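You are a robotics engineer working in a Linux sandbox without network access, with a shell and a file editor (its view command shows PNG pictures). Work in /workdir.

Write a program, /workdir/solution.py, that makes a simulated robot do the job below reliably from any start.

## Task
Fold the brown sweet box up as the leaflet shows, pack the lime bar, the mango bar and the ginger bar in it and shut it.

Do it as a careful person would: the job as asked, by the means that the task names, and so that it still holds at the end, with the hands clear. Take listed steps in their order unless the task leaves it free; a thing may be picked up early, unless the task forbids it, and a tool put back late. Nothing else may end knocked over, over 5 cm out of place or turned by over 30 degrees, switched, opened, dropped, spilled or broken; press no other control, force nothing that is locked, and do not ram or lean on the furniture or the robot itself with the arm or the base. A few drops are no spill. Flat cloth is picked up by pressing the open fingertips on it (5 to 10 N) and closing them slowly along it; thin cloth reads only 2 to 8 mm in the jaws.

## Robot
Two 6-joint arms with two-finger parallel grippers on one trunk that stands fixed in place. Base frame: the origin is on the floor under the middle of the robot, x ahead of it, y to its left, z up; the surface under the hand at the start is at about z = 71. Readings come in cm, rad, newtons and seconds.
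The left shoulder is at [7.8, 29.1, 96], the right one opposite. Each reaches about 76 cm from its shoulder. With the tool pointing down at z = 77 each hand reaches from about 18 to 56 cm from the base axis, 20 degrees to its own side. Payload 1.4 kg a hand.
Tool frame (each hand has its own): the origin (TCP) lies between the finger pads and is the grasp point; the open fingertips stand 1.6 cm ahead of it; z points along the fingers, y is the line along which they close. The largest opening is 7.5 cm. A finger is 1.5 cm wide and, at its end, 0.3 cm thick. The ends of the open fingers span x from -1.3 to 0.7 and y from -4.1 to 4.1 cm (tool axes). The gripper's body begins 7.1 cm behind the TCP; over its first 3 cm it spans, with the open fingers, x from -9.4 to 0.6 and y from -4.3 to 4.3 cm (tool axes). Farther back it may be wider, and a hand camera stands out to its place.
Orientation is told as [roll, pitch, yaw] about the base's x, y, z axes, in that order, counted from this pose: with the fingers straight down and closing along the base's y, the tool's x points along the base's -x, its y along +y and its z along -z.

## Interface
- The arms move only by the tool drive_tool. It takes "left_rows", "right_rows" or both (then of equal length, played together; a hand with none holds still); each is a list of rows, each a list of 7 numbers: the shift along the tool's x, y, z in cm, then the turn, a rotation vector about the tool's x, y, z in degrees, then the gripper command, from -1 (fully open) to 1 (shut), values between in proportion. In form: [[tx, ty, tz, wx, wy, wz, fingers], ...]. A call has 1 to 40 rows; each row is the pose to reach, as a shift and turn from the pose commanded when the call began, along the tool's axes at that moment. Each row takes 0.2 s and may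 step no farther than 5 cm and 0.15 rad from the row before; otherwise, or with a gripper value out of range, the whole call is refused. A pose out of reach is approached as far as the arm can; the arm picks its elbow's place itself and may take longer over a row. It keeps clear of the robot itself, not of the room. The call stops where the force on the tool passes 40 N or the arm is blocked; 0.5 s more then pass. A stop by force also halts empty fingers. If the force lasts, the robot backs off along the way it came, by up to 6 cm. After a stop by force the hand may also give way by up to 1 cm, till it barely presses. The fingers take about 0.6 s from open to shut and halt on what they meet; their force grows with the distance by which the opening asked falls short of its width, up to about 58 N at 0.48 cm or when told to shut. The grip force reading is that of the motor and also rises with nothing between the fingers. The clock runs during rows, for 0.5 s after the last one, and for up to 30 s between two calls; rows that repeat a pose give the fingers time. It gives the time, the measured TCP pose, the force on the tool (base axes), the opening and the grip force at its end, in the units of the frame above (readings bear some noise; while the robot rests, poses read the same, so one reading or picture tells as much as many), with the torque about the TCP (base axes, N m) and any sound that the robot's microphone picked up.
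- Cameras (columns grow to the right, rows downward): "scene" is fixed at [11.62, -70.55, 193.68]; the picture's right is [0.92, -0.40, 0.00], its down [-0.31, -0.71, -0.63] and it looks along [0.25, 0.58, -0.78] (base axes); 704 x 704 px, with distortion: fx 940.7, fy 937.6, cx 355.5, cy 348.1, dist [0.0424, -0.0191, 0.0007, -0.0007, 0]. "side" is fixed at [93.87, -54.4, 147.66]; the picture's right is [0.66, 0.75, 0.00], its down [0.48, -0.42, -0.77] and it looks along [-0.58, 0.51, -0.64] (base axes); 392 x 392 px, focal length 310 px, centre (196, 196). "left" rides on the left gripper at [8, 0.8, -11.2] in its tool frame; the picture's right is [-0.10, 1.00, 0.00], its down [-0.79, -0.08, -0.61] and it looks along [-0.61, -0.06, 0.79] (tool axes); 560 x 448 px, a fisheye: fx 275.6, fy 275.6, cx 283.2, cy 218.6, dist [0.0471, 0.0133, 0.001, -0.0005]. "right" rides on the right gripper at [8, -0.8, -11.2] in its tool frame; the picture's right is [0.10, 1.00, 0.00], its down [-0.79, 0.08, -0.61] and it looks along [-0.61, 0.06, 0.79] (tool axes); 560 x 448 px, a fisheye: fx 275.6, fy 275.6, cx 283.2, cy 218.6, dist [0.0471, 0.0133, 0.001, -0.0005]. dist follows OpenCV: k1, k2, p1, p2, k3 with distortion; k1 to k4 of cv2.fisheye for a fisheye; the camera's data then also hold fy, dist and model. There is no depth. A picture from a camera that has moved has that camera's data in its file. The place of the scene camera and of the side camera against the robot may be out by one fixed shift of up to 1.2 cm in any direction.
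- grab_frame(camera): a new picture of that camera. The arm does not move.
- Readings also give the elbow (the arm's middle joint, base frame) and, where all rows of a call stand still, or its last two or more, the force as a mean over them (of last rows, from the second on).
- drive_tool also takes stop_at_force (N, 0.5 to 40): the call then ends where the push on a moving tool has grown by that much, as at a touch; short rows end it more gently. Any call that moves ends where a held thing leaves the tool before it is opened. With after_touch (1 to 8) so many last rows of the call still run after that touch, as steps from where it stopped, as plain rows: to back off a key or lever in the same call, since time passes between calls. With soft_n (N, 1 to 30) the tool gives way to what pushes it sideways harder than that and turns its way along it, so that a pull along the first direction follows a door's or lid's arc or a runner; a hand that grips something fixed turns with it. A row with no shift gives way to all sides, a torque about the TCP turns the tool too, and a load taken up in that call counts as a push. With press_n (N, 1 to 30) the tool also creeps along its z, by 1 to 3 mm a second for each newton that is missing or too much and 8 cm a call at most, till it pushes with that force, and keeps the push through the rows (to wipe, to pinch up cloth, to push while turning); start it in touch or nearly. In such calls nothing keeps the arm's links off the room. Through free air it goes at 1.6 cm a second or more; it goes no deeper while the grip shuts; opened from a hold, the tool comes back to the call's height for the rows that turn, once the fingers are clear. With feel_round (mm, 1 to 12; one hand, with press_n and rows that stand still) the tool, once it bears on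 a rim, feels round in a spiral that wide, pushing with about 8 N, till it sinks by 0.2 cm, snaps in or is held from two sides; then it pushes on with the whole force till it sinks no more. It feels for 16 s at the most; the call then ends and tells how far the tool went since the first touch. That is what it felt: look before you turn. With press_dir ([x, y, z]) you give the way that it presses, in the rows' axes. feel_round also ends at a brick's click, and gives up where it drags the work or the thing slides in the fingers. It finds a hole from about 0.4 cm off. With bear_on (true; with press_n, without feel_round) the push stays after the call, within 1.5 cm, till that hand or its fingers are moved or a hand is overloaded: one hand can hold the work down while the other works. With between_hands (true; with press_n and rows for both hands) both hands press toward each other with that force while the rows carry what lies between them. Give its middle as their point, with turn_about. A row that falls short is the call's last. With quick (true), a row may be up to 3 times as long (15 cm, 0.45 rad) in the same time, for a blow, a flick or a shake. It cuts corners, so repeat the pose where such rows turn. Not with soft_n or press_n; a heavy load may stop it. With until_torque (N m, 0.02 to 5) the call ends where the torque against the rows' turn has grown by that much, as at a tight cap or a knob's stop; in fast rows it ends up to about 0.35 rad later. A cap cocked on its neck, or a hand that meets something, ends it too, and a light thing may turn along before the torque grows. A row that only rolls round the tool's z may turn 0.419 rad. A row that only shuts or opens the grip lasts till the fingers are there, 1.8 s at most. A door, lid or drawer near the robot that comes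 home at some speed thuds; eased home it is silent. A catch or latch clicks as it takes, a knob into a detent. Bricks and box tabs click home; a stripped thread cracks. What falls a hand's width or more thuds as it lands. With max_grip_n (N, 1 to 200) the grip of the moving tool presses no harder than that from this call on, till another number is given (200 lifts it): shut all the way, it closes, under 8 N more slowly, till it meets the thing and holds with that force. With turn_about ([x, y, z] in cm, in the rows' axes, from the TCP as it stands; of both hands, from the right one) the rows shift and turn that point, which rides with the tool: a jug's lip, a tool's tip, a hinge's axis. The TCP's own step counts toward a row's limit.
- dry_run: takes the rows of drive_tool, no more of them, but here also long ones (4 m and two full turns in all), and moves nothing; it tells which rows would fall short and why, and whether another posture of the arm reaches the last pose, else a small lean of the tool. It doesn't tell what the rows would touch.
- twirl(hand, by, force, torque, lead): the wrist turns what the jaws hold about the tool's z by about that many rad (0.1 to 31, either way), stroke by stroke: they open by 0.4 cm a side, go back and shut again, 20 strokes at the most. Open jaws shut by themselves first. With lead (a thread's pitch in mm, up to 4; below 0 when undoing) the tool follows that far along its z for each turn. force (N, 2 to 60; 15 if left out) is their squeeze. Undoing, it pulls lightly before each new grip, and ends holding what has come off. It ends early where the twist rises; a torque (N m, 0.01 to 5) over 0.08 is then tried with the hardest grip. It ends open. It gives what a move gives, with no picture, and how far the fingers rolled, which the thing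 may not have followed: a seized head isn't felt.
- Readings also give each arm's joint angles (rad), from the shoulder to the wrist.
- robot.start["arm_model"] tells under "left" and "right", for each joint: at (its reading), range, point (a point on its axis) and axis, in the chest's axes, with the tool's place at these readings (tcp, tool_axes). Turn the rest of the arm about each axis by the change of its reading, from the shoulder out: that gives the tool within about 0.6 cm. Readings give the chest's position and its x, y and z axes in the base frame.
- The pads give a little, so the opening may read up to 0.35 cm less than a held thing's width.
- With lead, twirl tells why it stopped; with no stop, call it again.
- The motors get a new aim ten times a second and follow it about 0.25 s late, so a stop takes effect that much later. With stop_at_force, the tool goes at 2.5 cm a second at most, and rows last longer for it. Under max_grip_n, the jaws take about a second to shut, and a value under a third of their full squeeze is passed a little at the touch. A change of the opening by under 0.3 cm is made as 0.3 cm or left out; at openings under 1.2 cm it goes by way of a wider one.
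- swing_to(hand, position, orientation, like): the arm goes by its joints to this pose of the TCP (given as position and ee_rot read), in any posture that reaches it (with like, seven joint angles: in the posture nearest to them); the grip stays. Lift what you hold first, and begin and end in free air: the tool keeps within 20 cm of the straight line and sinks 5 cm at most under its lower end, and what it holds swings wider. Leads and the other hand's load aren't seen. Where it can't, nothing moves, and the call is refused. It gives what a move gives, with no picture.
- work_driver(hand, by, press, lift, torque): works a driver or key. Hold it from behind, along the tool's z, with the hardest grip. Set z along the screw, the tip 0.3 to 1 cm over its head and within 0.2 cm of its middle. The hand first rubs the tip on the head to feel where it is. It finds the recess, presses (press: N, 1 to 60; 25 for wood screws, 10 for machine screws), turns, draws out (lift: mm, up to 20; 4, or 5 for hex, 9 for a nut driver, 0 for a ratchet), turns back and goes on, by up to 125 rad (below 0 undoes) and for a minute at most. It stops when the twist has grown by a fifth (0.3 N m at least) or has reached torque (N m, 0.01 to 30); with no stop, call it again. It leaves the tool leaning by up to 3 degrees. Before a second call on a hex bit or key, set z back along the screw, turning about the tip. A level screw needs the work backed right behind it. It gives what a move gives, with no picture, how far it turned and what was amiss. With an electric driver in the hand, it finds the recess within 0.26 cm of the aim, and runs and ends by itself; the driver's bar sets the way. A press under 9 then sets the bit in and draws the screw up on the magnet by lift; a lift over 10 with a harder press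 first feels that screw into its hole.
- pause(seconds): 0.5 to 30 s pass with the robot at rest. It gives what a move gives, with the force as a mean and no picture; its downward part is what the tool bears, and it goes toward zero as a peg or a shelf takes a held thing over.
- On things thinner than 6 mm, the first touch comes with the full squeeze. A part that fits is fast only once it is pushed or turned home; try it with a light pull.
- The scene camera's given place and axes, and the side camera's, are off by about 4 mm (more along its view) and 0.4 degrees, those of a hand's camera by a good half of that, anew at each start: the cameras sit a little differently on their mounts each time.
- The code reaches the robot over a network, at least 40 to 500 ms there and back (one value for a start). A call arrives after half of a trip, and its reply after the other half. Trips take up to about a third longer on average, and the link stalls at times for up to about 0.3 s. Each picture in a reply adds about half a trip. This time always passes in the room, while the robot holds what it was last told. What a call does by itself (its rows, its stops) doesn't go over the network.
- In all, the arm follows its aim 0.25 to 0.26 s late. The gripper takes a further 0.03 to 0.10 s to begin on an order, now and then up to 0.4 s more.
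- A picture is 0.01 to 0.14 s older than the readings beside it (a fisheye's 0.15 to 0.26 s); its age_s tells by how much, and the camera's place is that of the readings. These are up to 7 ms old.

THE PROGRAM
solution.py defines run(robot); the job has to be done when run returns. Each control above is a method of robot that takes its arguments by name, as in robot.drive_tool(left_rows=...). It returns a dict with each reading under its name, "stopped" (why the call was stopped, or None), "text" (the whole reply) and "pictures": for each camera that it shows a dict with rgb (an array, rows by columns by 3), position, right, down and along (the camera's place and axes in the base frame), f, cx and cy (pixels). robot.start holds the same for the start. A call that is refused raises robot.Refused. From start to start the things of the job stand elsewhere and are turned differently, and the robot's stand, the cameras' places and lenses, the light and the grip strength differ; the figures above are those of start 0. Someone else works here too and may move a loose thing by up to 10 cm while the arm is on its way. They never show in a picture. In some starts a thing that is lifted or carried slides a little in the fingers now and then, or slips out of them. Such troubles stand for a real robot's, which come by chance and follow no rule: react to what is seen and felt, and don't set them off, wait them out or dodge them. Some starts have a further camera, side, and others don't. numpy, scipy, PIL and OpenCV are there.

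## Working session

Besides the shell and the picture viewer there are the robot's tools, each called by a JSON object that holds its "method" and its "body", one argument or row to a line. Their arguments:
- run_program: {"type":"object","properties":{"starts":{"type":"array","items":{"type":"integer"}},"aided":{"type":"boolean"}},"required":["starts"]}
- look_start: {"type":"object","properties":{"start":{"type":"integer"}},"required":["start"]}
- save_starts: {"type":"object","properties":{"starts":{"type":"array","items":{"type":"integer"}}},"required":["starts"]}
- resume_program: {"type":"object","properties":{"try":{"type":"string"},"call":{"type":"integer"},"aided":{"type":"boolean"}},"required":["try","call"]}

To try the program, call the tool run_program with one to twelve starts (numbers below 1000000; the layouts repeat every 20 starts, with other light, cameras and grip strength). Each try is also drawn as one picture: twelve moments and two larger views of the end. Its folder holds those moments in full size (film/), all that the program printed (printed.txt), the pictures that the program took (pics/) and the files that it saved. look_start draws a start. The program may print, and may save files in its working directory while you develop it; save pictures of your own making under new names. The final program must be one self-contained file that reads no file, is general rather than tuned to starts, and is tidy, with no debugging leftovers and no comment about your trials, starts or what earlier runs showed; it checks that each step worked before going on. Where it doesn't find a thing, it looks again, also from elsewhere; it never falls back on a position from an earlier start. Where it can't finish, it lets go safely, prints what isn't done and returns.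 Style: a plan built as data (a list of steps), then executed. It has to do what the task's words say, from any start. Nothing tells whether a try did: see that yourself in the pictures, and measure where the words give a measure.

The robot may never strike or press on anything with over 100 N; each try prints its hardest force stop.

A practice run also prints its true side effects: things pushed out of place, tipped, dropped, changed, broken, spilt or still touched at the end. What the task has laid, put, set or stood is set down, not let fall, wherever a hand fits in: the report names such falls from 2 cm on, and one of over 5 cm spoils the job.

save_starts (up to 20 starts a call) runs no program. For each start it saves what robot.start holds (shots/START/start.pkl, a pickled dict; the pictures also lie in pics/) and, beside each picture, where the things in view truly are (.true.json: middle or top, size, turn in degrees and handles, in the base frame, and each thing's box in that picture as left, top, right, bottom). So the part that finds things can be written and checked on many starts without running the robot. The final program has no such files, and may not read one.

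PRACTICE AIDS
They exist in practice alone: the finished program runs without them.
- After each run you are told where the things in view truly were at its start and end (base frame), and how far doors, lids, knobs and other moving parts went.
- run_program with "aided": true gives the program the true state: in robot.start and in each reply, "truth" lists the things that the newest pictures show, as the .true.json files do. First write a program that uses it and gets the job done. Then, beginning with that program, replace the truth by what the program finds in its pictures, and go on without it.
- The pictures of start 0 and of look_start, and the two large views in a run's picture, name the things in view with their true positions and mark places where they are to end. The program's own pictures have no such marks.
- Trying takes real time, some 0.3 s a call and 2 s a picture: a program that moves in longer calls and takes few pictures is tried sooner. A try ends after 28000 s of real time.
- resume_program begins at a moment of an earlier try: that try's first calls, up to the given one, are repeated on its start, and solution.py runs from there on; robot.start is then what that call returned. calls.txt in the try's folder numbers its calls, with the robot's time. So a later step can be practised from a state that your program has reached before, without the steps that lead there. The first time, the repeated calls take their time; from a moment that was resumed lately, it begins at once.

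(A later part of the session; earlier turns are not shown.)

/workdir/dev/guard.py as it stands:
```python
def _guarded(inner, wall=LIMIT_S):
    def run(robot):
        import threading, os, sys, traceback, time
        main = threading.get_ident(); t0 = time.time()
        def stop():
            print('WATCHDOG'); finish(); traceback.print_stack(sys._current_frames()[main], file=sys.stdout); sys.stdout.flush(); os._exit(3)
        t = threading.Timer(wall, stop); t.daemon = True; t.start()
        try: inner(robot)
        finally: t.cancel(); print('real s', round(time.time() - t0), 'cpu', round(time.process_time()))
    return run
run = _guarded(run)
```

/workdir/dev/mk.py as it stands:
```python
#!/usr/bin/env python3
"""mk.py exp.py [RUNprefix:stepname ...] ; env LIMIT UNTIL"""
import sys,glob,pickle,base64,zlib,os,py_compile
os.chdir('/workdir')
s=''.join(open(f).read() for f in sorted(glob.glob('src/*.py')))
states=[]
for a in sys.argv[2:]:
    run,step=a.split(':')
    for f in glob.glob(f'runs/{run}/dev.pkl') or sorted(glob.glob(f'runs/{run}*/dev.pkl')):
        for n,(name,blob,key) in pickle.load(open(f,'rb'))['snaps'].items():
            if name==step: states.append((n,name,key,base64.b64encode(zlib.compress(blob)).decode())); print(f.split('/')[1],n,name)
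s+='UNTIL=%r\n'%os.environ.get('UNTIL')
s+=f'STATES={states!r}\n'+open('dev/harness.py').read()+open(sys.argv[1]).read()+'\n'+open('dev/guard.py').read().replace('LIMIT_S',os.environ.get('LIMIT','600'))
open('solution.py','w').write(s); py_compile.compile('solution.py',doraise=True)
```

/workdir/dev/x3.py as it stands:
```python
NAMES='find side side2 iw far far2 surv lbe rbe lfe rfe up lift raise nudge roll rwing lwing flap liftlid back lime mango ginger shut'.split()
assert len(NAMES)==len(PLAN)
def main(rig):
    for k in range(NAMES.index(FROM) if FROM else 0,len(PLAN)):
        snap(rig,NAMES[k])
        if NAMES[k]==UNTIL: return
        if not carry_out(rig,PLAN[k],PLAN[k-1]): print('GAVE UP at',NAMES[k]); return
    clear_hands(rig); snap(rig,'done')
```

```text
truly, at the end (base frame, cm): brown sweet box middle [41.7, 10.1, 73.1], turned -15.0 degrees; lime bar middle [46.4, 9.8, 74.1], turned -105.0 degrees; brown sweet box inside top [41.7, 10.3, 73.3], turned -15.0 degrees; mango bar middle [42.1, 10.4, 74.1], turned -102.0 degrees; ginger bar middle [37.5, 11.8, 74.1], turned -105.0 degrees; wooden tray middle [28.0, -41.5, 74.1], turned 0.0 degrees; brown sweet box left back ear middle [38.1, 18.1, 75.5], turned to 89.4 degrees (shut 90.0, open 0.0); brown sweet box back wall middle [43.5, 17.1, 75.5], turned to 87.5 degrees (shut 90.0, open 0.0); brown sweet box left lid wing middle [34.5, 12.5, 75.8], turned to 95.9 degrees (shut 90.0, open 0.0); brown sweet box left side middle [33.8, 12.2, 75.5], turned to 89.6 degrees (shut 90.0, open 0.0); brown sweet box lid middle [41.9, 10.8, 77.6], turned to 94.8 degrees (shut 90.0, open 0.0); brown sweet box right back ear middle [48.7, 15.3, 75.5], turned to 89.5 degrees (shut 90.0, open 0.0); brown sweet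 box left front ear middle [34.9, 4.8, 75.5], turned to 89.6 degrees (shut 90.0, open 0.0); brown sweet box wall top middle [40.0, 3.5, 77.9], turned to 84.1 degrees (shut 90.0, open 0.0); brown sweet box right lid wing middle [49.2, 8.7, 75.8], turned to 91.1 degrees (shut 90.0, open 0.0); brown sweet box lid flap middle [40.2, 4.3, 75.4], turned to 84.8 degrees (shut 90.0, open 0.0)
truly, parts that move: brown sweet box left side turns from 90 (shut) to 0 (open) degrees: -0 at the start, -0 to 151.3 on the way, 89.6 at the end; brown sweet box left front ear turns from 90 (shut) to 0 (open) degrees: -0 at the start, -46.2 to 147.1 on the way, 89.6 at the end; brown sweet box left back ear turns from 90 (shut) to 0 (open) degrees: 0 at the start, -46.2 to 143.1 on the way, 89.4 at the end; brown sweet box front wall turns from 90 (shut) to 0 (open) degrees: -0 at the start, -0.1 to 90.8 on the way, 89.4 at the end; brown sweet box back wall turns from 90 (shut) to 0 (open) degrees: -0 at the start, -0.5 to 90.6 on the way, 87.5 at the end; brown sweet box wall top turns from 90 (shut) to 0 (open) degrees: -0 at the start, -0.3 to 86 on the way, 84.1 at the end; brown sweet box left lid wing turns from 90 (shut) to 0 (open) degrees: 0 at the start, 0 to 162.8 on the way, 95.9 at the end; brown sweet box inner wall turns from 90 (shut) to 0 (open) degrees: 0 at the start, 0 to 129.4 on the way, 95 at the end
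Done: find the blank
Done: fold the left side up
Done: press the left side over
Done: start the crease of the inner wall
Done: fold the right side up
Done: press the right side over
Done: look with the right hand
Done: fold the left back ear in
Done: fold the right back ear in
Done: fold the left front ear in
Done: fold the right front ear in
crease the inner wall: the inner wall does not come up
Done: crease the inner wall
Done: crease the front wall
Done: fold the front wall up
Done: stand the right side upright
Done: roll the front wall into its slots
Done: fold the right wing in
Done: fold the left wing in
Done: fold the flap of the lid in
Done: crease the back wall
Done: fold the back wall up
Done: pack the lime bar
Done: pack the mango bar
Done: pack the ginger bar
Done: shut the box

start 48: the program ran to its end; ended at 1240 s after 666 calls; force stops 2, the hardest at 40 N; side effects: none; picture: runs/082_start48/film.png
truly, at the start (base frame, cm): brown sweet box middle [47.3, 16.3, 73.1], turned 5.0 degrees; lime bar middle [43.4, -11.0, 74.7], turned -88.0 degrees; brown sweet box inside top [47.3, 16.4, 73.3], turned 5.0 degrees; mango bar middle [51.4, -10.7, 74.7], turned -88.0 degrees; ginger bar middle [59.4, -10.4, 74.7], turned -88.0 degrees; brown sweet box left side middle [36.8, 15.3, 73.1], turned to -0.0 degrees (shut 90.0, open 0.0); brown sweet box left front ear middle [37.7, 5.6, 73.1], turned to -0.0 degrees (shut 90.0, open 0.0); brown sweet box left back ear middle [36.0, 24.8, 73.1], turned to 0.0 degrees (shut 90.0, open 0.0); brown sweet box front wall middle [48.1, 6.8, 73.1], turned to -0.0 degrees (shut 90.0, open 0.0); sweets board middle [51.4, -10.7, 73.4], turned -88.0 degrees; brown sweet box wall top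 middle [48.4, 4.1, 73.1], turned to -0.0 degrees (shut 90.0, open 0.0); brown sweet box back wall middle [46.5, 25.8, 73.1], turned to -0.0 degrees (shut 90.0, open 0.0); brown sweet box inner wall middle [48.6, 1.5, 73.1], turned to 0.0 degrees (shut 90.0, open 0.0); brown sweet box left lid wing middle [36.2, 34.2, 73.1], turned to 0.0 degrees (shut 90.0, open 0.0); brown sweet box right side middle [57.8, 17.2, 73.1], turned to -0.0 degrees (shut 90.0, open 0.0); brown sweet box lid middle [45.7, 34.7, 73.1], turned to 0.0 degrees (shut 90.0, open 0.0)
truly, at the end (base frame, cm): brown sweet box middle [40.6, 18.2, 73.2], turned -9.0 degrees; lime bar middle [43.4, -11.0, 74.7], turned -88.0 degrees; brown sweet box inside top [40.7, 18.4, 73.3], turned -9.0 degrees; mango bar middle [51.4, -10.7, 74.7], turned -88.0 degrees; ginger bar middle [59.4, -10.4, 74.7], turned -88.0 degrees; brown sweet box left lid wing middle [34.2, 38.3, 73.2], turned to 0.1 degrees (shut 90.0, open 0.0); wooden tray middle [28.0, -41.5, 74.1], turned 0.0 degrees; brown sweet box left back ear middle [36.1, 26.1, 75.7], turned to 85.7 degrees (shut 90.0, open 0.0); brown sweet box lid middle [43.5, 36.6, 73.1], turned to 0.0 degrees (shut 90.0, open 0.0); brown sweet box lid flap middle [44.8, 45.0, 73.1], turned to 0.0 degrees (shut 90.0, open 0.0); brown sweet box left side middle [32.4, 19.5, 75.5], turned to 85.7 degrees (shut 90.0, open 0.0); brown sweet box back wall middle [42.1, 27.7, 73.2], turned to -0.0 degrees (shut 90.0, open 0.0); brown sweet box right back ear middle [47.8, 24.3, 76.1], turned to 83.7 degrees (shut 90.0, open 0.0); brown sweet box right lid wing middle [52.9, 35.4, 73.2], turned to 0.1 degrees (shut 90.0, open 0.0); brown sweet box left front ear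 middle [34.2, 12.1, 75.7], turned to 84.4 degrees (shut 90.0, open 0.0); brown sweet box right side middle [49.3, 16.9, 75.4], turned to 75.8 degrees (shut 90.0, open 0.0)
truly, parts that move: brown sweet box left side turns from 90 (shut) to 0 (open) degrees: -0 at the start, -0 to 152 on the way, 85.7 at the end; brown sweet box left front ear turns from 90 (shut) to 0 (open) degrees: -0 at the start, -48.6 to 145.9 on the way, 84.4 at the end; brown sweet box left back ear turns from 90 (shut) to 0 (open) degrees: 0 at the start, -48.5 to 148.1 on the way, 85.7 at the end; brown sweet box front wall turns from 90 (shut) to 0 (open) degrees: -0 at the start, -0.2 to 0.7 on the way, 0.2 at the end; brown sweet box wall top turns from 90 (shut) to 0 (open) degrees: -0 at the start, -5.2 to 3 on the way, -1.5 at the end; brown sweet box back wall turns from 90 (shut) to 0 (open) degrees: -0 at the start, -0 to 0.2 on the way, -0 at the end; brown sweet box inner wall turns from 90 (shut) to 0 (open) degrees: 0 at the start, 0 to 35.8 on the way, 10.3 at the end; brown sweet box left lid wing turns from 90 (shut) to 0 (open) degrees: 0 at the start, 0 to 0.2 on the way, 0.1 at the end
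Done: find the blank
Done: fold the left side up
Done: press the left side over
Done: start the crease of the inner wall
Done: fold the right side up
Done: press the right side over
Done: look with the right hand
Done: fold the left back ear in
Done: fold the right back ear in
Done: fold the left front ear in
Done: fold the right front ear in
crease the inner wall: the inner wall does not come up
crease the inner wall: the inner wall does not come up
crease the inner wall: the inner wall does not come up
Not done: crease the inner wall; crease the front wall; fold the front wall up; stand the right side upright; roll the front wall into its slots; fold the right wing in; fold the left wing in; fold the flap of the lid in; crease the back wall; fold the back wall up; pack the lime bar; pack the mango bar; pack the ginger bar; shut the box

start 49: the program ran to its end; ended at 2276 s after 1152 calls; force stops 2, the hardest at 40 N; side effects: none; picture: runs/082_start49/film.png
truly, at the start (base frame, cm): brown sweet box middle [47.0, 17.2, 73.1], turned -24.0 degrees; lime bar middle [45.7, -11.0, 74.7], turned -93.0 degrees; brown sweet box inside top [47.0, 17.4, 73.3], turned -24.0 degrees; mango bar middle [53.7, -11.4, 74.7], turned -93.0 degrees; ginger bar middle [61.7, -11.9, 74.7], turned -93.0 degrees; brown sweet box left front ear middle [33.4, 12.5, 73.1], turned to -0.0 degrees (shut 90.0, open 0.0); brown sweet box left side middle [37.3, 21.4, 73.1], turned to -0.0 degrees (shut 90.0, open 0.0); brown sweet box front wall middle [43.1, 8.5, 73.1], turned to -0.0 degrees (shut 90.0, open 0.0); brown sweet box wall top middle [42.1, 6.0, 73.1], turned to -0.0 degrees (shut 90.0, open 0.0); brown sweet box inner wall middle [41.0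, 3.6, 73.1], turned to 0.0 degrees (shut 90.0, open 0.0); brown sweet box left back ear middle [41.1, 30.1, 73.1], turned to 0.0 degrees (shut 90.0, open 0.0); sweets board middle [53.7, -11.4, 73.4], turned -93.0 degrees; brown sweet box back wall middle [50.8, 25.9, 73.1], turned to -0.0 degrees (shut 90.0, open 0.0); brown sweet box right front ear middle [52.7, 4.1, 73.1], turned to -0.0 degrees (shut 90.0, open 0.0); brown sweet box right side middle [56.6, 13.0, 73.1], turned to -0.0 degrees (shut 90.0, open 0.0); brown sweet box right back ear middle [60.4, 21.7, 73.1], turned to 0.0 degrees (shut 90.0, open 0.0)
truly, at the end (base frame, cm): brown sweet box middle [43.2, 10.3, 73.1], turned -10.0 degrees; lime bar middle [47.6, 9.9, 74.1], turned -100.0 degrees; brown sweet box inside top [43.2, 10.5, 73.3], turned -10.0 degrees; mango bar middle [43.1, 10.7, 74.1], turned -100.0 degrees; ginger bar middle [38.8, 11.8, 74.1], turned -100.0 degrees; wooden tray middle [28.0, -41.5, 74.1], turned 0.0 degrees; brown sweet box left back ear middle [38.9, 18.0, 75.5], turned to 89.4 degrees (shut 90.0, open 0.0); brown sweet box back wall middle [44.4, 17.5, 75.5], turned to 87.5 degrees (shut 90.0, open 0.0); brown sweet box left lid wing middle [35.8, 12.1, 75.8], turned to 94.2 degrees (shut 90.0, open 0.0); brown sweet box left side middle [35.1, 11.7, 75.5], turned to 90.0 degrees (shut 90.0, open 0.0); brown sweet box lid middle [43.3, 11.0, 77.6], turned to 94.7 degrees (shut 90.0, open 0.0); brown sweet box right back ear middle [49.8, 16.2, 75.5], turned to 89.5 degrees (shut 90.0, open 0.0); brown sweet box left front ear middle [36.9, 4.5, 75.5], turned to 89.6 degrees (shut 90.0, open 0.0); brown sweet box right lid wing middle [50.6, 9.6, 75.8], turned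 to 99.2 degrees (shut 90.0, open 0.0); brown sweet box wall top middle [42.0, 3.6, 77.9], turned to 82.3 degrees (shut 90.0, open 0.0); brown sweet box lid flap middle [42.2, 4.4, 75.4], turned to 84.9 degrees (shut 90.0, open 0.0)
truly, parts that move: brown sweet box left front ear turns from 90 (shut) to 0 (open) degrees: -0 at the start, -43.2 to 146.1 on the way, 89.6 at the end; brown sweet box left side turns from 90 (shut) to 0 (open) degrees: -0 at the start, -0 to 150.7 on the way, 90 at the end; brown sweet box front wall turns from 90 (shut) to 0 (open) degrees: -0 at the start, -0.1 to 90.6 on the way, 89.4 at the end; brown sweet box wall top turns from 90 (shut) to 0 (open) degrees: -0 at the start, -0.2 to 84.5 on the way, 82.3 at the end; brown sweet box inner wall turns from 90 (shut) to 0 (open) degrees: 0 at the start, 0 to 146.3 on the way, 96.8 at the end; brown sweet box left back ear turns from 90 (shut) to 0 (open) degrees: 0 at the start, -43.2 to 149.6 on the way, 89.4 at the end; brown sweet box back wall turns from 90 (shut) to 0 (open) degrees: -0 at the start, -0.6 to 90.6 on the way, 87.5 at the end; brown sweet box right front ear turns from 90 (shut) to 0 (open) degrees: -0 at the start, -3.5 to 148.7 on the way, 89.6 at the end
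Done: find the blank
Done: fold the left side up
Done: press the left side over
Done: start the crease of the inner wall
Done: fold the right side up
Done: press the right side over
Done: look with the right hand
Done: fold the left back ear in
Done: fold the right back ear in
Done: fold the left front ear in
Done: fold the right front ear in
Done: crease the inner wall
Done: crease the front wall
Done: fold the front wall up
Done: stand the right side upright
Done: roll the front wall into its slots
Done: fold the right wing in
Done: fold the left wing in
Done: fold the flap of the lid in
Done: crease the back wall
Done: fold the back wall up
Done: pack the lime bar
Done: pack the mango bar
Done: pack the ginger bar
Done: shut the box

start 50: the program ran to its end; ended at 2578 s after 1191 calls; force stops 1, the hardest at 40 N; side effects: none; picture: runs/082_start50/film.png
truly, at the start (base frame, cm): brown sweet box middle [46.0, 16.8, 73.1], turned -2.0 degrees; lime bar middle [40.3, -12.1, 74.7], turned -85.0 degrees; brown sweet box inside top [46.0, 17.0, 73.3], turned -2.0 degrees; mango bar middle [48.3, -11.4, 74.7], turned -85.0 degrees; ginger bar middle [56.3, -10.7, 74.7], turned -85.0 degrees; wooden tray middle [28.0, -41.5, 74.1], turned 0.0 degrees; brown sweet box left front ear middle [35.2, 7.4, 73.1], turned to -0.0 degrees (shut 90.0, open 0.0); brown sweet box left side middle [35.5, 17.1, 73.1], turned to -0.0 degrees (shut 90.0, open 0.0); brown sweet box left back ear middle [35.7, 26.6, 73.1], turned to 0.0 degrees (shut 90.0, open 0.0); brown sweet box front wall middle [45.7, 7.3, 73.1], turned to -0.0 degrees (shut 90.0, open 0.0); brown sweet box wall top middle [45.6, 4.6, 73.1], turned to -0.0 degrees (shut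 90.0, open 0.0); brown sweet box inner wall middle [45.6, 2.0, 73.1], turned to 0.0 degrees (shut 90.0, open 0.0); brown sweet box back wall middle [46.2, 26.4, 73.1], turned to -0.0 degrees (shut 90.0, open 0.0); brown sweet box left lid wing middle [37.0, 35.9, 73.1], turned to 0.0 degrees (shut 90.0, open 0.0); brown sweet box right front ear middle [56.2, 6.8, 73.1], turned to -0.0 degrees (shut 90.0, open 0.0); sweets board middle [48.3, -11.4, 73.4], turned -85.0 degrees
truly, at the end (base frame, cm): brown sweet box middle [43.0, 10.5, 73.1], turned -14.0 degrees; lime bar middle [47.0, 9.5, 74.1], turned -105.0 degrees; brown sweet box inside top [43.1, 10.6, 73.3], turned -14.0 degrees; mango bar middle [43.1, 10.6, 74.1], turned -102.0 degrees; ginger bar middle [38.7, 11.9, 74.1], turned -104.0 degrees; wooden tray middle [28.0, -41.5, 74.1], turned 0.0 degrees; brown sweet box left back ear middle [39.3, 18.4, 75.5], turned to 89.4 degrees (shut 90.0, open 0.0); brown sweet box back wall middle [44.8, 17.5, 75.5], turned to 87.5 degrees (shut 90.0, open 0.0); brown sweet box left lid wing middle [35.8, 12.7, 75.7], turned to 95.8 degrees (shut 90.0, open 0.0); brown sweet box left side middle [35.1, 12.4, 75.5], turned to 89.7 degrees (shut 90.0, open 0.0); brown sweet box lid middle [43.2, 11.1, 77.5], turned to 95.3 degrees (shut 90.0, open 0.0); brown sweet box right back ear middle [50.0, 15.8, 75.5], turned to 89.5 degrees (shut 90.0, open 0.0); brown sweet box left front ear middle [36.3, 5.1, 75.5], turned to 89.6 degrees (shut 90.0, open 0.0); sweets board middle [48.3, -11.4, 73.4], turned -85.0 degrees; brown sweet box wall top middle [41.4, 3.8, 77.9], turned to 83.3 degrees (shut 90.0, open 0.0); brown sweet box lid flap middle [41.6, 4.6, 75.3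], turned to 84.3 degrees (shut 90.0, open 0.0)
truly, parts that move: brown sweet box left front ear turns from 90 (shut) to 0 (open) degrees: -0 at the start, -51.7 to 150.9 on the way, 89.6 at the end; brown sweet box left side turns from 90 (shut) to 0 (open) degrees: -0 at the start, -0 to 152.8 on the way, 89.7 at the end; brown sweet box left back ear turns from 90 (shut) to 0 (open) degrees: 0 at the start, -51.7 to 144.4 on the way, 89.4 at the end; brown sweet box front wall turns from 90 (shut) to 0 (open) degrees: -0 at the start, -0.1 to 90.7 on the way, 89.4 at the end; brown sweet box wall top turns from 90 (shut) to 0 (open) degrees: -0 at the start, -0.1 to 85.4 on the way, 83.3 at the end; brown sweet box inner wall turns from 90 (shut) to 0 (open) degrees: 0 at the start, 0 to 139.4 on the way, 95.8 at the end; brown sweet box back wall turns from 90 (shut) to 0 (open) degrees: -0 at the start, -1.7 to 90.6 on the way, 87.5 at the end; brown sweet box left lid wing turns from 90 (shut) to 0 (open) degrees: 0 at the start, 0 to 163.3 on the way, 95.8 at the end
Done: find the blank
Done: fold the left side up
Done: press the left side over
Done: start the crease of the inner wall
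Done: fold the right side up
Done: press the right side over
Done: look with the right hand
Done: fold the left back ear in
Done: fold the right back ear in
Done: fold the left front ear in
Done: fold the right front ear in
Done: crease the inner wall
Done: crease the front wall
Done: fold the front wall up
Done: stand the right side upright
Done: roll the front wall into its slots
Done: fold the right wing in
Done: fold the left wing in
Done: fold the flap of the lid in
Done: crease the back wall
Done: fold the back wall up
Done: pack the lime bar
Done: pack the mango bar
Done: pack the ginger bar
Done: shut the box

start 51: the program ran to its end; ended at 2088 s after 1106 calls; force stops 0; side effects: none; picture: runs/082_start51/film.png
truly, at the start (base frame, cm): brown sweet box middle [48.2, 18.7, 73.1], turned 20.0 degrees; lime bar middle [40.2, -12.5, 74.7], turned -87.0 degrees; brown sweet box inside top [48.1, 18.9, 73.3], turned 20.0 degrees; mango bar middle [48.2, -12.1, 74.7], turned -87.0 degrees; ginger bar middle [56.2, -11.6, 74.7], turned -87.0 degrees; brown sweet box left side middle [38.3, 15.1, 73.1], turned to -0.0 degrees (shut 90.0, open 0.0); brown sweet box left back ear middle [35.1, 24.0, 73.1], turned to 0.0 degrees (shut 90.0, open 0.0); brown sweet box left front ear middle [41.6, 6.0, 73.1], turned to -0.0 degrees (shut 90.0, open 0.0); brown sweet box back wall middle [44.9, 27.7, 73.1], turned to -0.0 degrees (shut 90.0, open 0.0); wooden tray middle [28.0, -41.5, 74.1], turned 0.0 degrees; brown sweet box front wall middle [51.4, 9.8, 73.1], turned to -0.0 degrees (shut 90.0, open 0.0); brown sweet box wall top middle [52.4, 7.2, 73.1], turned to -0.0 degrees (shut 90.0, open 0.0); brown sweet box left lid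 wing middle [32.8, 33.2, 73.1], turned to 0.0 degrees (shut 90.0, open 0.0); brown sweet box inner wall middle [53.3, 4.7, 73.1], turned to 0.0 degrees (shut 90.0, open 0.0); brown sweet box lid middle [41.9, 36.1, 73.1], turned to 0.0 degrees (shut 90.0, open 0.0); brown sweet box right side middle [58.1, 22.3, 73.1], turned to -0.0 degrees (shut 90.0, open 0.0)
truly, at the end (base frame, cm): brown sweet box middle [42.7, 9.6, 73.1], turned -13.0 degrees; lime bar middle [47.3, 9.2, 74.1], turned -101.0 degrees; brown sweet box inside top [42.7, 9.7, 73.3], turned -13.0 degrees; mango bar middle [42.7, 10.1, 74.1], turned -102.0 degrees; ginger bar middle [38.5, 11.7, 74.1], turned -102.0 degrees; wooden tray middle [28.0, -41.5, 74.1], turned 0.0 degrees; brown sweet box left back ear middle [38.8, 17.5, 75.5], turned to 89.4 degrees (shut 90.0, open 0.0); brown sweet box back wall middle [44.3, 16.7, 75.5], turned to 87.4 degrees (shut 90.0, open 0.0); brown sweet box left lid wing middle [35.4, 11.7, 75.8], turned to 95.1 degrees (shut 90.0, open 0.0); brown sweet box left side middle [34.7, 11.4, 75.5], turned to 89.6 degrees (shut 90.0, open 0.0); brown sweet box lid middle [42.8, 10.3, 77.6], turned to 94.5 degrees (shut 90.0, open 0.0); brown sweet box right back ear middle [49.6, 15.1, 75.5], turned to 89.5 degrees (shut 90.0, open 0.0); sweets board middle [48.2, -12.1, 73.4], turned -87.0 degrees; brown sweet box left front ear middle [36.1, 4.0, 75.5], turned to 89.6 degrees (shut 90.0, open 0.0); brown sweet box wall top middle [41.2, 2.9, 77.9], turned to 76.3 degrees (shut 90.0, open 0.0); brown sweet box right lid wing middle [50.3, 8.4, 75.8], turned to 91.0 degrees (shut 90.0, open 0.0)
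truly, parts that move: brown sweet box left side turns from 90 (shut) to 0 (open) degrees: -0 at the start, -0 to 148.8 on the way, 89.6 at the end; brown sweet box left back ear turns from 90 (shut) to 0 (open) degrees: 0 at the start, -30.9 to 146.7 on the way, 89.4 at the end; brown sweet box left front ear turns from 90 (shut) to 0 (open) degrees: -0 at the start, -30.5 to 145.8 on the way, 89.6 at the end; brown sweet box back wall turns from 90 (shut) to 0 (open) degrees: -0 at the start, -0.2 to 90.6 on the way, 87.4 at the end; brown sweet box front wall turns from 90 (shut) to 0 (open) degrees: -0 at the start, -0.1 to 90.7 on the way, 89.6 at the end; brown sweet box wall top turns from 90 (shut) to 0 (open) degrees: -0 at the start, -0.1 to 82.1 on the way, 76.3 at the end; brown sweet box left lid wing turns from 90 (shut) to 0 (open) degrees: 0 at the start, 0 to 163.6 on the way, 95.1 at the end; brown sweet box inner wall turns from 90 (shut) to 0 (open) degrees: 0 at the start, 0 to 143.7 on the way, 102.7 at the end
Done: find the blank
Done: fold the left side up
Done: press the left side over
Done: start the crease of the inner wall
Done: fold the right side up
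Done: press the right side over
Done: look with the right hand
Done: fold the left back ear in
Done: fold the right back ear in
Done: fold the left front ear in
Done: fold the right front ear in
Done: crease the inner wall
Done: crease the front wall
Done: fold the front wall up
Done: stand the right side upright
Done: roll the front wall into its slots
Done: fold the right wing in
Done: fold the left wing in
Done: fold the flap of the lid in
Done: crease the back wall
Done: fold the back wall up
Done: pack the lime bar
Done: pack the mango bar
Done: pack the ginger bar
Done: shut the box
```

```bash
cd /workdir; ls runs/082_start42 runs/082_start42/film | head -40; ls runs/082_start42/pics | wc -l; ls runs/082_start42/pics | tail -5; head -3 runs/082_start42/calls.txt; grep -n -v "drive_tool$\|pause$\|grab_frame$" runs/082_start42/calls.txt | head -20; cat runs/082_start42/printed.txt | head -3
```

```text
runs/082_start42:
calls.txt
film
film.png
pics
printed.txt
solution.py

runs/082_start42/film:
00_0s.png
01_38s.png
02_88s.png
03_130s.png
04_184s.png
05_271s.png
06_427s.png
07_593s.png
08_735s.png
09_861s.png
10_1065s.png
11_1236s.png
166
669_right.png
672_right.json
672_right.png
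690_right.json
690_right.png
1 3.5 s drive_tool
2 6.4 s drive_tool
3 7.5 s pause
Done: find the blank
Done: fold the left side up
Done: press the left side over
```

View /workdir/runs/082_start42/film.png

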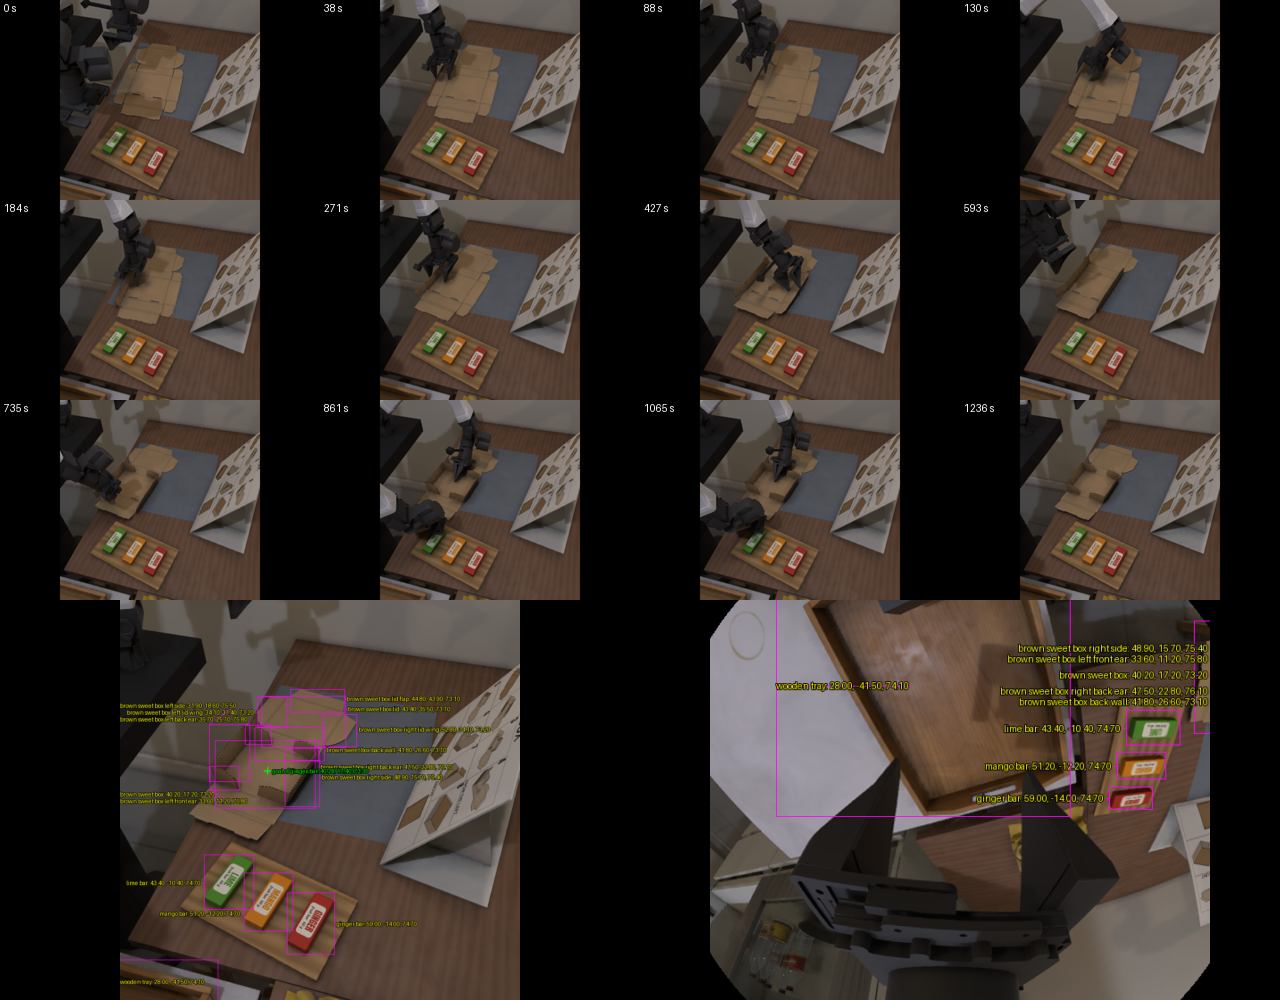

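```bash
cd /workdir; UNTIL=lift LIMIT=1000 dev/mk.py dev/x3.py
```

```text
(no output)
```

{"method": "run_program", "body": {
  "starts": [40,42,48],
  "aided": true
}}

```text
start 40: the program did not end by itself; ended at 666 s after 365 calls; force stops 2, the hardest at 40 N; side effects: none; picture: runs/083_start40/film.png
truly, at the start (base frame, cm): brown sweet box middle [49.3, 15.8, 73.1], turned 12.0 degrees; lime bar middle [41.6, -11.0, 74.7], turned -95.0 degrees; brown sweet box inside top [49.3, 16.0, 73.3], turned 12.0 degrees; mango bar middle [49.6, -11.7, 74.7], turned -95.0 degrees; ginger bar middle [57.6, -12.4, 74.7], turned -95.0 degrees; brown sweet box left back ear middle [37.1, 23.0, 73.1], turned to 0.0 degrees (shut 90.0, open 0.0); brown sweet box left side middle [39.0, 13.7, 73.1], turned to -0.0 degrees (shut 90.0, open 0.0); wooden tray middle [28.0, -41.5, 74.1], turned 0.0 degrees; brown sweet box left lid wing middle [36.3, 32.4, 73.1], turned to 0.0 degrees (shut 90.0, open 0.0); brown sweet box back wall middle [47.4, 25.2, 73.1], turned to -0.0 degrees (shut 90.0, open 0.0); brown sweet box left front ear middle [41.0, 4.2, 73.1], turned to -0.0 degrees (shut 90.0, open 0.0); brown sweet box lid middle [45.6, 34.0, 73.1], turned to 0.0 degrees (shut 90.0, open 0.0); brown sweet box front wall middle [51.2, 6.5, 73.1], turned to -0.0 degrees (shut 90.0, open 0.0); brown sweet box wall top middle [51.8, 3.9, 73.1], turned to -0.0 degrees (shut 90.0, open 0.0); brown sweet box right back ear middle [57.7, 27.2, 73.1], turned to 0.0 degrees (shut 90.0, open 0.0); brown sweet box inner wall middle [52.3, 1.3, 73.1], turned to 0.0 degrees (shut 90.0, open 0.0)
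truly, at the end (base frame, cm): brown sweet box middle [41.7, 17.7, 73.2], turned -10.0 degrees; lime bar middle [41.6, -11.0, 74.7], turned -95.0 degrees; brown sweet box inside top [41.8, 17.9, 73.3], turned -10.0 degrees; mango bar middle [49.6, -11.7, 74.7], turned -95.0 degrees; ginger bar middle [57.6, -12.4, 74.7], turned -95.0 degrees; brown sweet box left front ear middle [31.1, 9.9, 75.5], turned to -16.7 degrees (shut 90.0, open 0.0); brown sweet box left side middle [33.6, 19.2, 75.5], turned to 88.1 degrees (shut 90.0, open 0.0); brown sweet box inner wall middle [39.1, 3.3, 74.1], turned to 22.7 degrees (shut 90.0, open 0.0); brown sweet box wall top middle [39.5, 5.7, 73.2], turned to -0.2 degrees (shut 90.0, open 0.0); brown sweet box front wall middle [40.0, 8.3, 73.2], turned to 0.2 degrees (shut 90.0, open 0.0); brown sweet box right front ear middle [48.4, 6.6, 75.5], turned to -1.0 degrees (shut 90.0, open 0.0); brown sweet box left lid wing middle [35.8, 37.9, 73.2], turned to 0.1 degrees (shut 90.0, open 0.0); brown sweet box left back ear middle [34.6, 28.5, 75.5], turned to -16.8 degrees (shut 90.0, open 0.0); brown sweet box right side middle [50.1, 16.2, 75.5], turned to 80.9 degrees (shut 90.0, open 0.0); brown sweet box lid middle [45.1, 35.9, 73.2], turned to -0.0 degrees (shut 90.0, open 0.0); brown sweet box back wall middle [43.5, 27.1, 73.2], turned to 0.0 degrees (shut 90.0, open 0.0)
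truly, parts that move: brown sweet box left back ear turns from 90 (shut) to 0 (open) degrees: 0 at the start, -38.5 to 0 on the way, -16.8 at the end; brown sweet box left side turns from 90 (shut) to 0 (open) degrees: -0 at the start, -0 to 149.3 on the way, 88.1 at the end; brown sweet box left lid wing turns from 90 (shut) to 0 (open) degrees: 0 at the start, 0 to 0.1 on the way, 0.1 at the end; brown sweet box back wall turns from 90 (shut) to 0 (open) degrees: -0 at the start, -0.2 to 0.1 on the way, 0 at the end; brown sweet box left front ear turns from 90 (shut) to 0 (open) degrees: -0 at the start, -38.5 to -0 on the way, -16.7 at the end; brown sweet box lid turns from 90 (shut) to 0 (open) degrees: 0 at the start, -0.2 to 0.1 on the way, -0 at the end; brown sweet box front wall turns from 90 (shut) to 0 (open) degrees: -0 at the start, -0.1 to 0.5 on the way, 0.2 at the end; brown sweet box wall top turns from 90 (shut) to 0 (open) degrees: -0 at the start, -0.3 to 2.6 on the way, -0.2 at the end

start 42: the program did not end by itself; ended at 640 s after 322 calls; force stops 1, the hardest at 40 N; side effects: sweets is still touched; picture: runs/083_start42/film.png
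truly, at the start (base frame, cm): brown sweet box middle [47.3, 19.5, 73.1], turned 3.0 degrees; lime bar middle [43.4, -10.4, 74.7], turned -103.0 degrees; brown sweet box inside top [47.3, 19.7, 73.3], turned 3.0 degrees; mango bar middle [51.2, -12.2, 74.7], turned -103.0 degrees; ginger bar middle [59.0, -14.0, 74.7], turned -103.0 degrees; brown sweet box left side middle [36.8, 19.0, 73.1], turned to -0.0 degrees (shut 90.0, open 0.0); brown sweet box left front ear middle [37.2, 9.3, 73.1], turned to -0.0 degrees (shut 90.0, open 0.0); brown sweet box left back ear middle [36.3, 28.5, 73.1], turned to 0.0 degrees (shut 90.0, open 0.0); sweets board middle [51.2, -12.2, 73.4], turned -103.0 degrees; brown sweet box front wall middle [47.7, 10.0, 73.1], turned to -0.0 degrees (shut 90.0, open 0.0); brown sweet box back wall middle [46.8, 29.0, 73.1], turned to -0.0 degrees (shut 90.0, open 0.0); brown sweet box wall top middle [47.8, 7.3, 73.1], turned to -0.0 degrees (shut 90.0, open 0.0); brown sweet box inner wall middle [48.0, 4.7, 73.1], turned to 0.0 degrees (shut 90.0, open 0.0); brown sweet box left lid wing middle [36.9, 37.9, 73.1], turned to 0.0 degrees (shut 90.0, open 0.0); brown sweet box lid middle [46.4, 38.0, 73.1], turned to 0.0 degrees (shut 90.0, open 0.0); brown sweet box right side middle [57.8, 20.0, 73.1], turned to -0.0 degrees (shut 90.0, open 0.0)
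truly, at the end (base frame, cm): brown sweet box middle [39.3, 17.7, 73.1], turned -11.0 degrees; lime bar middle [43.4, -10.4, 74.7], turned -103.0 degrees; brown sweet box inside top [39.3, 17.9, 73.3], turned -11.0 degrees; mango bar middle [51.2, -12.2, 74.7], turned -103.0 degrees; ginger bar middle [59.0, -14.0, 74.7], turned -103.0 degrees; brown sweet box front wall middle [37.4, 8.4, 73.2], turned to 0.3 degrees (shut 90.0, open 0.0); brown sweet box right back ear middle [48.5, 25.3, 75.7], turned to 24.1 degrees (shut 90.0, open 0.0); brown sweet box wall top middle [36.9, 5.7, 73.2], turned to -0.1 degrees (shut 90.0, open 0.0); brown sweet box inner wall middle [36.4, 3.3, 74.0], turned to 20.8 degrees (shut 90.0, open 0.0); brown sweet box left side middle [31.1, 19.4, 75.5], turned to 85.3 degrees (shut 90.0, open 0.0); brown sweet box right front ear middle [45.9, 6.5, 75.5], turned to -1.3 degrees (shut 90.0, open 0.0); brown sweet box right side middle [47.7, 16.1, 75.5], turned to 79.6 degrees (shut 90.0, open 0.0); brown sweet box left front ear middle [28.5, 10.1, 75.4], turned to -15.8 degrees (shut 90.0, open 0.0); brown sweet box right lid wing middle [52.3, 34.3, 73.2], turned to 0.0 degrees (shut 90.0, open 0.0); brown sweet box back wall middle [41.1, 27.1, 73.1], turned to -0.0 degrees (shut 90.0, open 0.0); brown sweet box left back ear middle [35.1, 25.8, 75.7], turned to 84.7 degrees (shut 90.0, open 0.0)
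truly, parts that move: brown sweet box left side turns from 90 (shut) to 0 (open) degrees: -0 at the start, -0 to 148.4 on the way, 85.3 at the end; brown sweet box left front ear turns from 90 (shut) to 0 (open) degrees: -0 at the start, -35 to -0 on the way, -15.8 at the end; brown sweet box left back ear turns from 90 (shut) to 0 (open) degrees: 0 at the start, -35 to 146 on the way, 84.7 at the end; brown sweet box front wall turns from 90 (shut) to 0 (open) degrees: -0 at the start, -0.2 to 0.6 on the way, 0.3 at the end; brown sweet box back wall turns from 90 (shut) to 0 (open) degrees: -0 at the start, -0 to 0.1 on the way, -0 at the end; brown sweet box wall top turns from 90 (shut) to 0 (open) degrees: -0 at the start, -0.2 to 3.5 on the way, -0.1 at the end; brown sweet box inner wall turns from 90 (shut) to 0 (open) degrees: 0 at the start, 0 to 42.9 on the way, 20.8 at the end; brown sweet box left lid wing turns from 90 (shut) to 0 (open) degrees: 0 at the start, 0 to 0 on the way, 0 at the end

start 48: the program did not end by itself; ended at 657 s after 355 calls; force stops 1, the hardest at 40 N; side effects: sweets is still touched; picture: runs/083_start48/film.png
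truly, at the start (base frame, cm): brown sweet box middle [47.3, 16.3, 73.1], turned 5.0 degrees; lime bar middle [43.4, -11.0, 74.7], turned -88.0 degrees; brown sweet box inside top [47.3, 16.4, 73.3], turned 5.0 degrees; mango bar middle [51.4, -10.7, 74.7], turned -88.0 degrees; ginger bar middle [59.4, -10.4, 74.7], turned -88.0 degrees; brown sweet box left side middle [36.8, 15.3, 73.1], turned to -0.0 degrees (shut 90.0, open 0.0); brown sweet box left front ear middle [37.7, 5.6, 73.1], turned to -0.0 degrees (shut 90.0, open 0.0); brown sweet box left back ear middle [36.0, 24.8, 73.1], turned to 0.0 degrees (shut 90.0, open 0.0); brown sweet box front wall middle [48.1, 6.8, 73.1], turned to -0.0 degrees (shut 90.0, open 0.0); sweets board middle [51.4, -10.7, 73.4], turned -88.0 degrees; brown sweet box wall top middle [48.4, 4.1, 73.1], turned to -0.0 degrees (shut 90.0, open 0.0); brown sweet box back wall middle [46.5, 25.8, 73.1], turned to -0.0 degrees (shut 90.0, open 0.0); brown sweet box inner wall middle [48.6, 1.5, 73.1], turned to 0.0 degrees (shut 90.0, open 0.0); brown sweet box left lid wing middle [36.2, 34.2, 73.1], turned to 0.0 degrees (shut 90.0, open 0.0); brown sweet box right side middle [57.8, 17.2, 73.1], turned to -0.0 degrees (shut 90.0, open 0.0); brown sweet box lid middle [45.7, 34.7, 73.1], turned to 0.0 degrees (shut 90.0, open 0.0)
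truly, at the end (base frame, cm): brown sweet box middle [41.0, 18.3, 73.1], turned -9.0 degrees; lime bar middle [43.4, -11.0, 74.7], turned -88.0 degrees; brown sweet box inside top [41.0, 18.5, 73.3], turned -9.0 degrees; mango bar middle [51.4, -10.7, 74.7], turned -88.0 degrees; ginger bar middle [59.4, -10.4, 74.7], turned -88.0 degrees; brown sweet box left back ear middle [35.7, 28.3, 75.5], turned to 32.5 degrees (shut 90.0, open 0.0); brown sweet box front wall middle [39.4, 8.9, 73.2], turned to 0.0 degrees (shut 90.0, open 0.0); brown sweet box wall top middle [39.0, 6.3, 73.2], turned to -0.0 degrees (shut 90.0, open 0.0); brown sweet box left lid wing middle [34.6, 38.4, 73.2], turned to 0.0 degrees (shut 90.0, open 0.0); brown sweet box right side middle [49.4, 17.0, 75.5], turned to 80.4 degrees (shut 90.0, open 0.0); brown sweet box right front ear middle [47.9, 7.3, 75.5], turned to -1.0 degrees (shut 90.0, open 0.0); brown sweet box left side middle [32.9, 19.6, 75.5], turned to 89.2 degrees (shut 90.0, open 0.0); brown sweet box inner wall middle [38.6, 3.7, 73.8], turned to 16.1 degrees (shut 90.0, open 0.0); brown sweet box left front ear middle [30.4, 10.3, 75.5], turned to -19.7 degrees (shut 90.0, open 0.0); brown sweet box back wall middle [42.5, 27.7, 73.1], turned to 0.0 degrees (shut 90.0, open 0.0); brown sweet box lid middle [43.9, 36.6, 73.1], turned to -0.0 degrees (shut 90.0, open 0.0)
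truly, parts that move: brown sweet box left side turns from 90 (shut) to 0 (open) degrees: -0 at the start, -0 to 150.5 on the way, 89.2 at the end; brown sweet box left front ear turns from 90 (shut) to 0 (open) degrees: -0 at the start, -43 to -0 on the way, -19.7 at the end; brown sweet box left back ear turns from 90 (shut) to 0 (open) degrees: 0 at the start, -42.9 to 59.8 on the way, 32.5 at the end; brown sweet box front wall turns from 90 (shut) to 0 (open) degrees: -0 at the start, -0.2 to 0.1 on the way, 0 at the end; brown sweet box wall top turns from 90 (shut) to 0 (open) degrees: -0 at the start, -0.2 to 3.2 on the way, -0 at the end; brown sweet box back wall turns from 90 (shut) to 0 (open) degrees: -0 at the start, -0.3 to 0.1 on the way, 0 at the end; brown sweet box inner wall turns from 90 (shut) to 0 (open) degrees: 0 at the start, 0 to 35.9 on the way, 16.1 at the end; brown sweet box left lid wing turns from 90 (shut) to 0 (open) degrees: 0 at the start, 0 to 0 on the way, 0 at the end
```

```bash
cd /workdir; ls runs/082_start40/pics/*.png | xargs -n1 basename | tr '\n' ' '; cat dev/sheet.py | head -30; ls runs/082_start40/film; awk '$4=="pause"' runs/082_start40/calls.txt | awk '{printf "%s:%s ", $1,$2}' | cut -c1-3000
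```

```text
000_left.png 000_right.png 000_scene.png 000_side.png 005_left.png 009_left.png 022_left.png 026_left.png 052_left.png 057_left.png 079_left.png 083_left.png 104_left.png 109_left.png 124_left.png 127_left.png 146_left.png 150_left.png 160_left.png 163_left.png 178_left.png 183_left.png 199_left.png 204_left.png 221_left.png 225_left.png 229_left.png 246_left.png 250_left.png 273_left.png 277_left.png 294_left.png 296_left.png 300_left.png 308_left.png 312_left.png 327_left.png 330_left.png 345_left.png 348_left.png 364_left.png 367_left.png 382_left.png 386_right.png 391_left.png 400_left.png 405_right.png 416_left.png 423_left.png 426_left.png 433_left.png 436_left.png 442_left.png 445_left.png 452_left.png 455_left.png 461_left.png 465_left.png 471_left.png 474_left.png 481_left.png 491_left.png 496_right.png 507_left.png 513_left.png 516_left.png 523_left.png 526_left.png 532_left.png 535_left.png 541_left.png 544_left.png 551_left.png 559_left.png 564_right.png 575_left.png 581_left.png 584_left.png 590_left.png 593_left.png 600_left.png 603_left.png 609_left.png 612_left.png 619_left.png import sys; sys.path.insert(0,'/workdir/dev')
from util import *
import argparse
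ap=argparse.ArgumentParser(); ap.add_argument('run'); ap.add_argument('cam'); ap.add_argument('-c',default='46,16,76'); ap.add_argument('-r',type=float,default=22)
ap.add_argument('-s',type=int,default=380); ap.add_argument('-n',type=int,default=4); ap.add_argument('-i',default=':'); ap.add_argument('-o',default='/workdir/v/a.png')
a=ap.parse_args()
d=sorted(glob.glob(f'/workdir/runs/{a.run}*'))[-1]
fs=sorted((f for c in a.cam.split(',') for f in glob.glob(f'{d}/pics/*_{c}.png')),key=lambda f:int(f.split('/')[-1].split('_')[0]))
fs=eval(f'fs[{a.i}]') if ':' in a.i else [fs[int(k)] for k in a.i.split(',')]
out=[]
for f in fs:
    p=load_pic(f); im=p['rgb']
    if p.get('model')!='fisheye':
        c=np.array(eval(a.c),float); u=project(p,c).astype(int); r=int(a.r*p['f']/np.linalg.norm(c-p['position']))
        im=np.pad(im,((400,400),(400,400),(0,0)))[u[1]+400-r:u[1]+400+r,u[0]+400-r:u[0]+400+r]
    else: im=np.pad(im[:400],((0,0),(0,0),(0,0)))[:,80:480] if a.r<50 else np.pad(im,((56,56),(0,0),(0,0)))
    im=cv2.resize((255*np.clip(im/np.percentile(im,99.5),0,1)**0.8).astype(np.uint8),(a.s,a.s),interpolation=cv2.INTER_CUBIC)
    cv2.putText(im,f.split('/')[-1][:-4],(3,14),0,0.5,(255,255,0),1); out.append(im)
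while len(out)%a.n: out.append(out[0]*0)
Image.fromarray(np.vstack([np.hstack(out[i:i+a.n]) for i in range(0,len(out),a.n)])).save(a.o); print(len(fs))
00_0s.png
01_35s.png
02_81s.png
03_121s.png
04_197s.png
05_279s.png
06_438s.png
07_605s.png
08_755s.png
09_883s.png
10_1093s.png
11_1233s.png
3:5.9 7:10.7 17:25.1 20:29.8 35:53.2 40:64.2 44:69.4 56:89.7 61:101.1 65:106.2 77:126.6 82:137.6 86:142.8 93:157.9 98:169.0 101:172.6 110:197.3 115:210.9 116:212.0 120:217.1 128:231.7 131:234.6 139:256.8 144:270.7 148:278.5 158:295.7 163:305.8 167:311.4 178:330.1 183:340.2 187:345.6 190:351.4 201:371.6 206:381.7 210:387.4 226:413.0 231:423.1 235:428.6 244:447.2 250:461.9 252:465.1 256:470.5 264:484.4 267:488.5 276:513.1 281:525.9 284:529.7 293:554.6 298:567.1 301:571.0 310:595.8 315:608.3 318:612.2 327:637.0 332:649.5 336:660.3 341:672.0 349:686.5 354:698.5 364:721.6 369:734.1 371:738.6 374:745.5 378:759.6 380:764.8 383:769.2 387:779.7 389:784.2 392:792.0 396:806.8 398:811.4 401:815.3 405:830.3 407:835.0 410:839.0 414:854.1 416:859.0 419:863.0 423:878.3 425:883.2 435:904.6 440:916.5 450:941.5 454:954.6 456:959.3 459:963.2 463:976.5 465:981.4 468:985.2 472:998.4 474:1003.3 477:1007.2 481:1022.7 483:1027.7 486:1031.4 490:1046.8 492:1051.7 500:1070.2 505:1082.5 515:1105.8 519:1119.2 521:1123.9 524:1127.8 528:1142.4 530:1147.1 533:1150.9 537:1165.7 539:1170.6 542:1174.4 546:1189.4 548:1194.3 551:1198.2 555:1213.8 557:1218.7 
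```

```bash
cd /workdir; python3 dev/sheet.py 082_start40 left,right -i 40:56 -s 340 -r 60
```

```text
16
```

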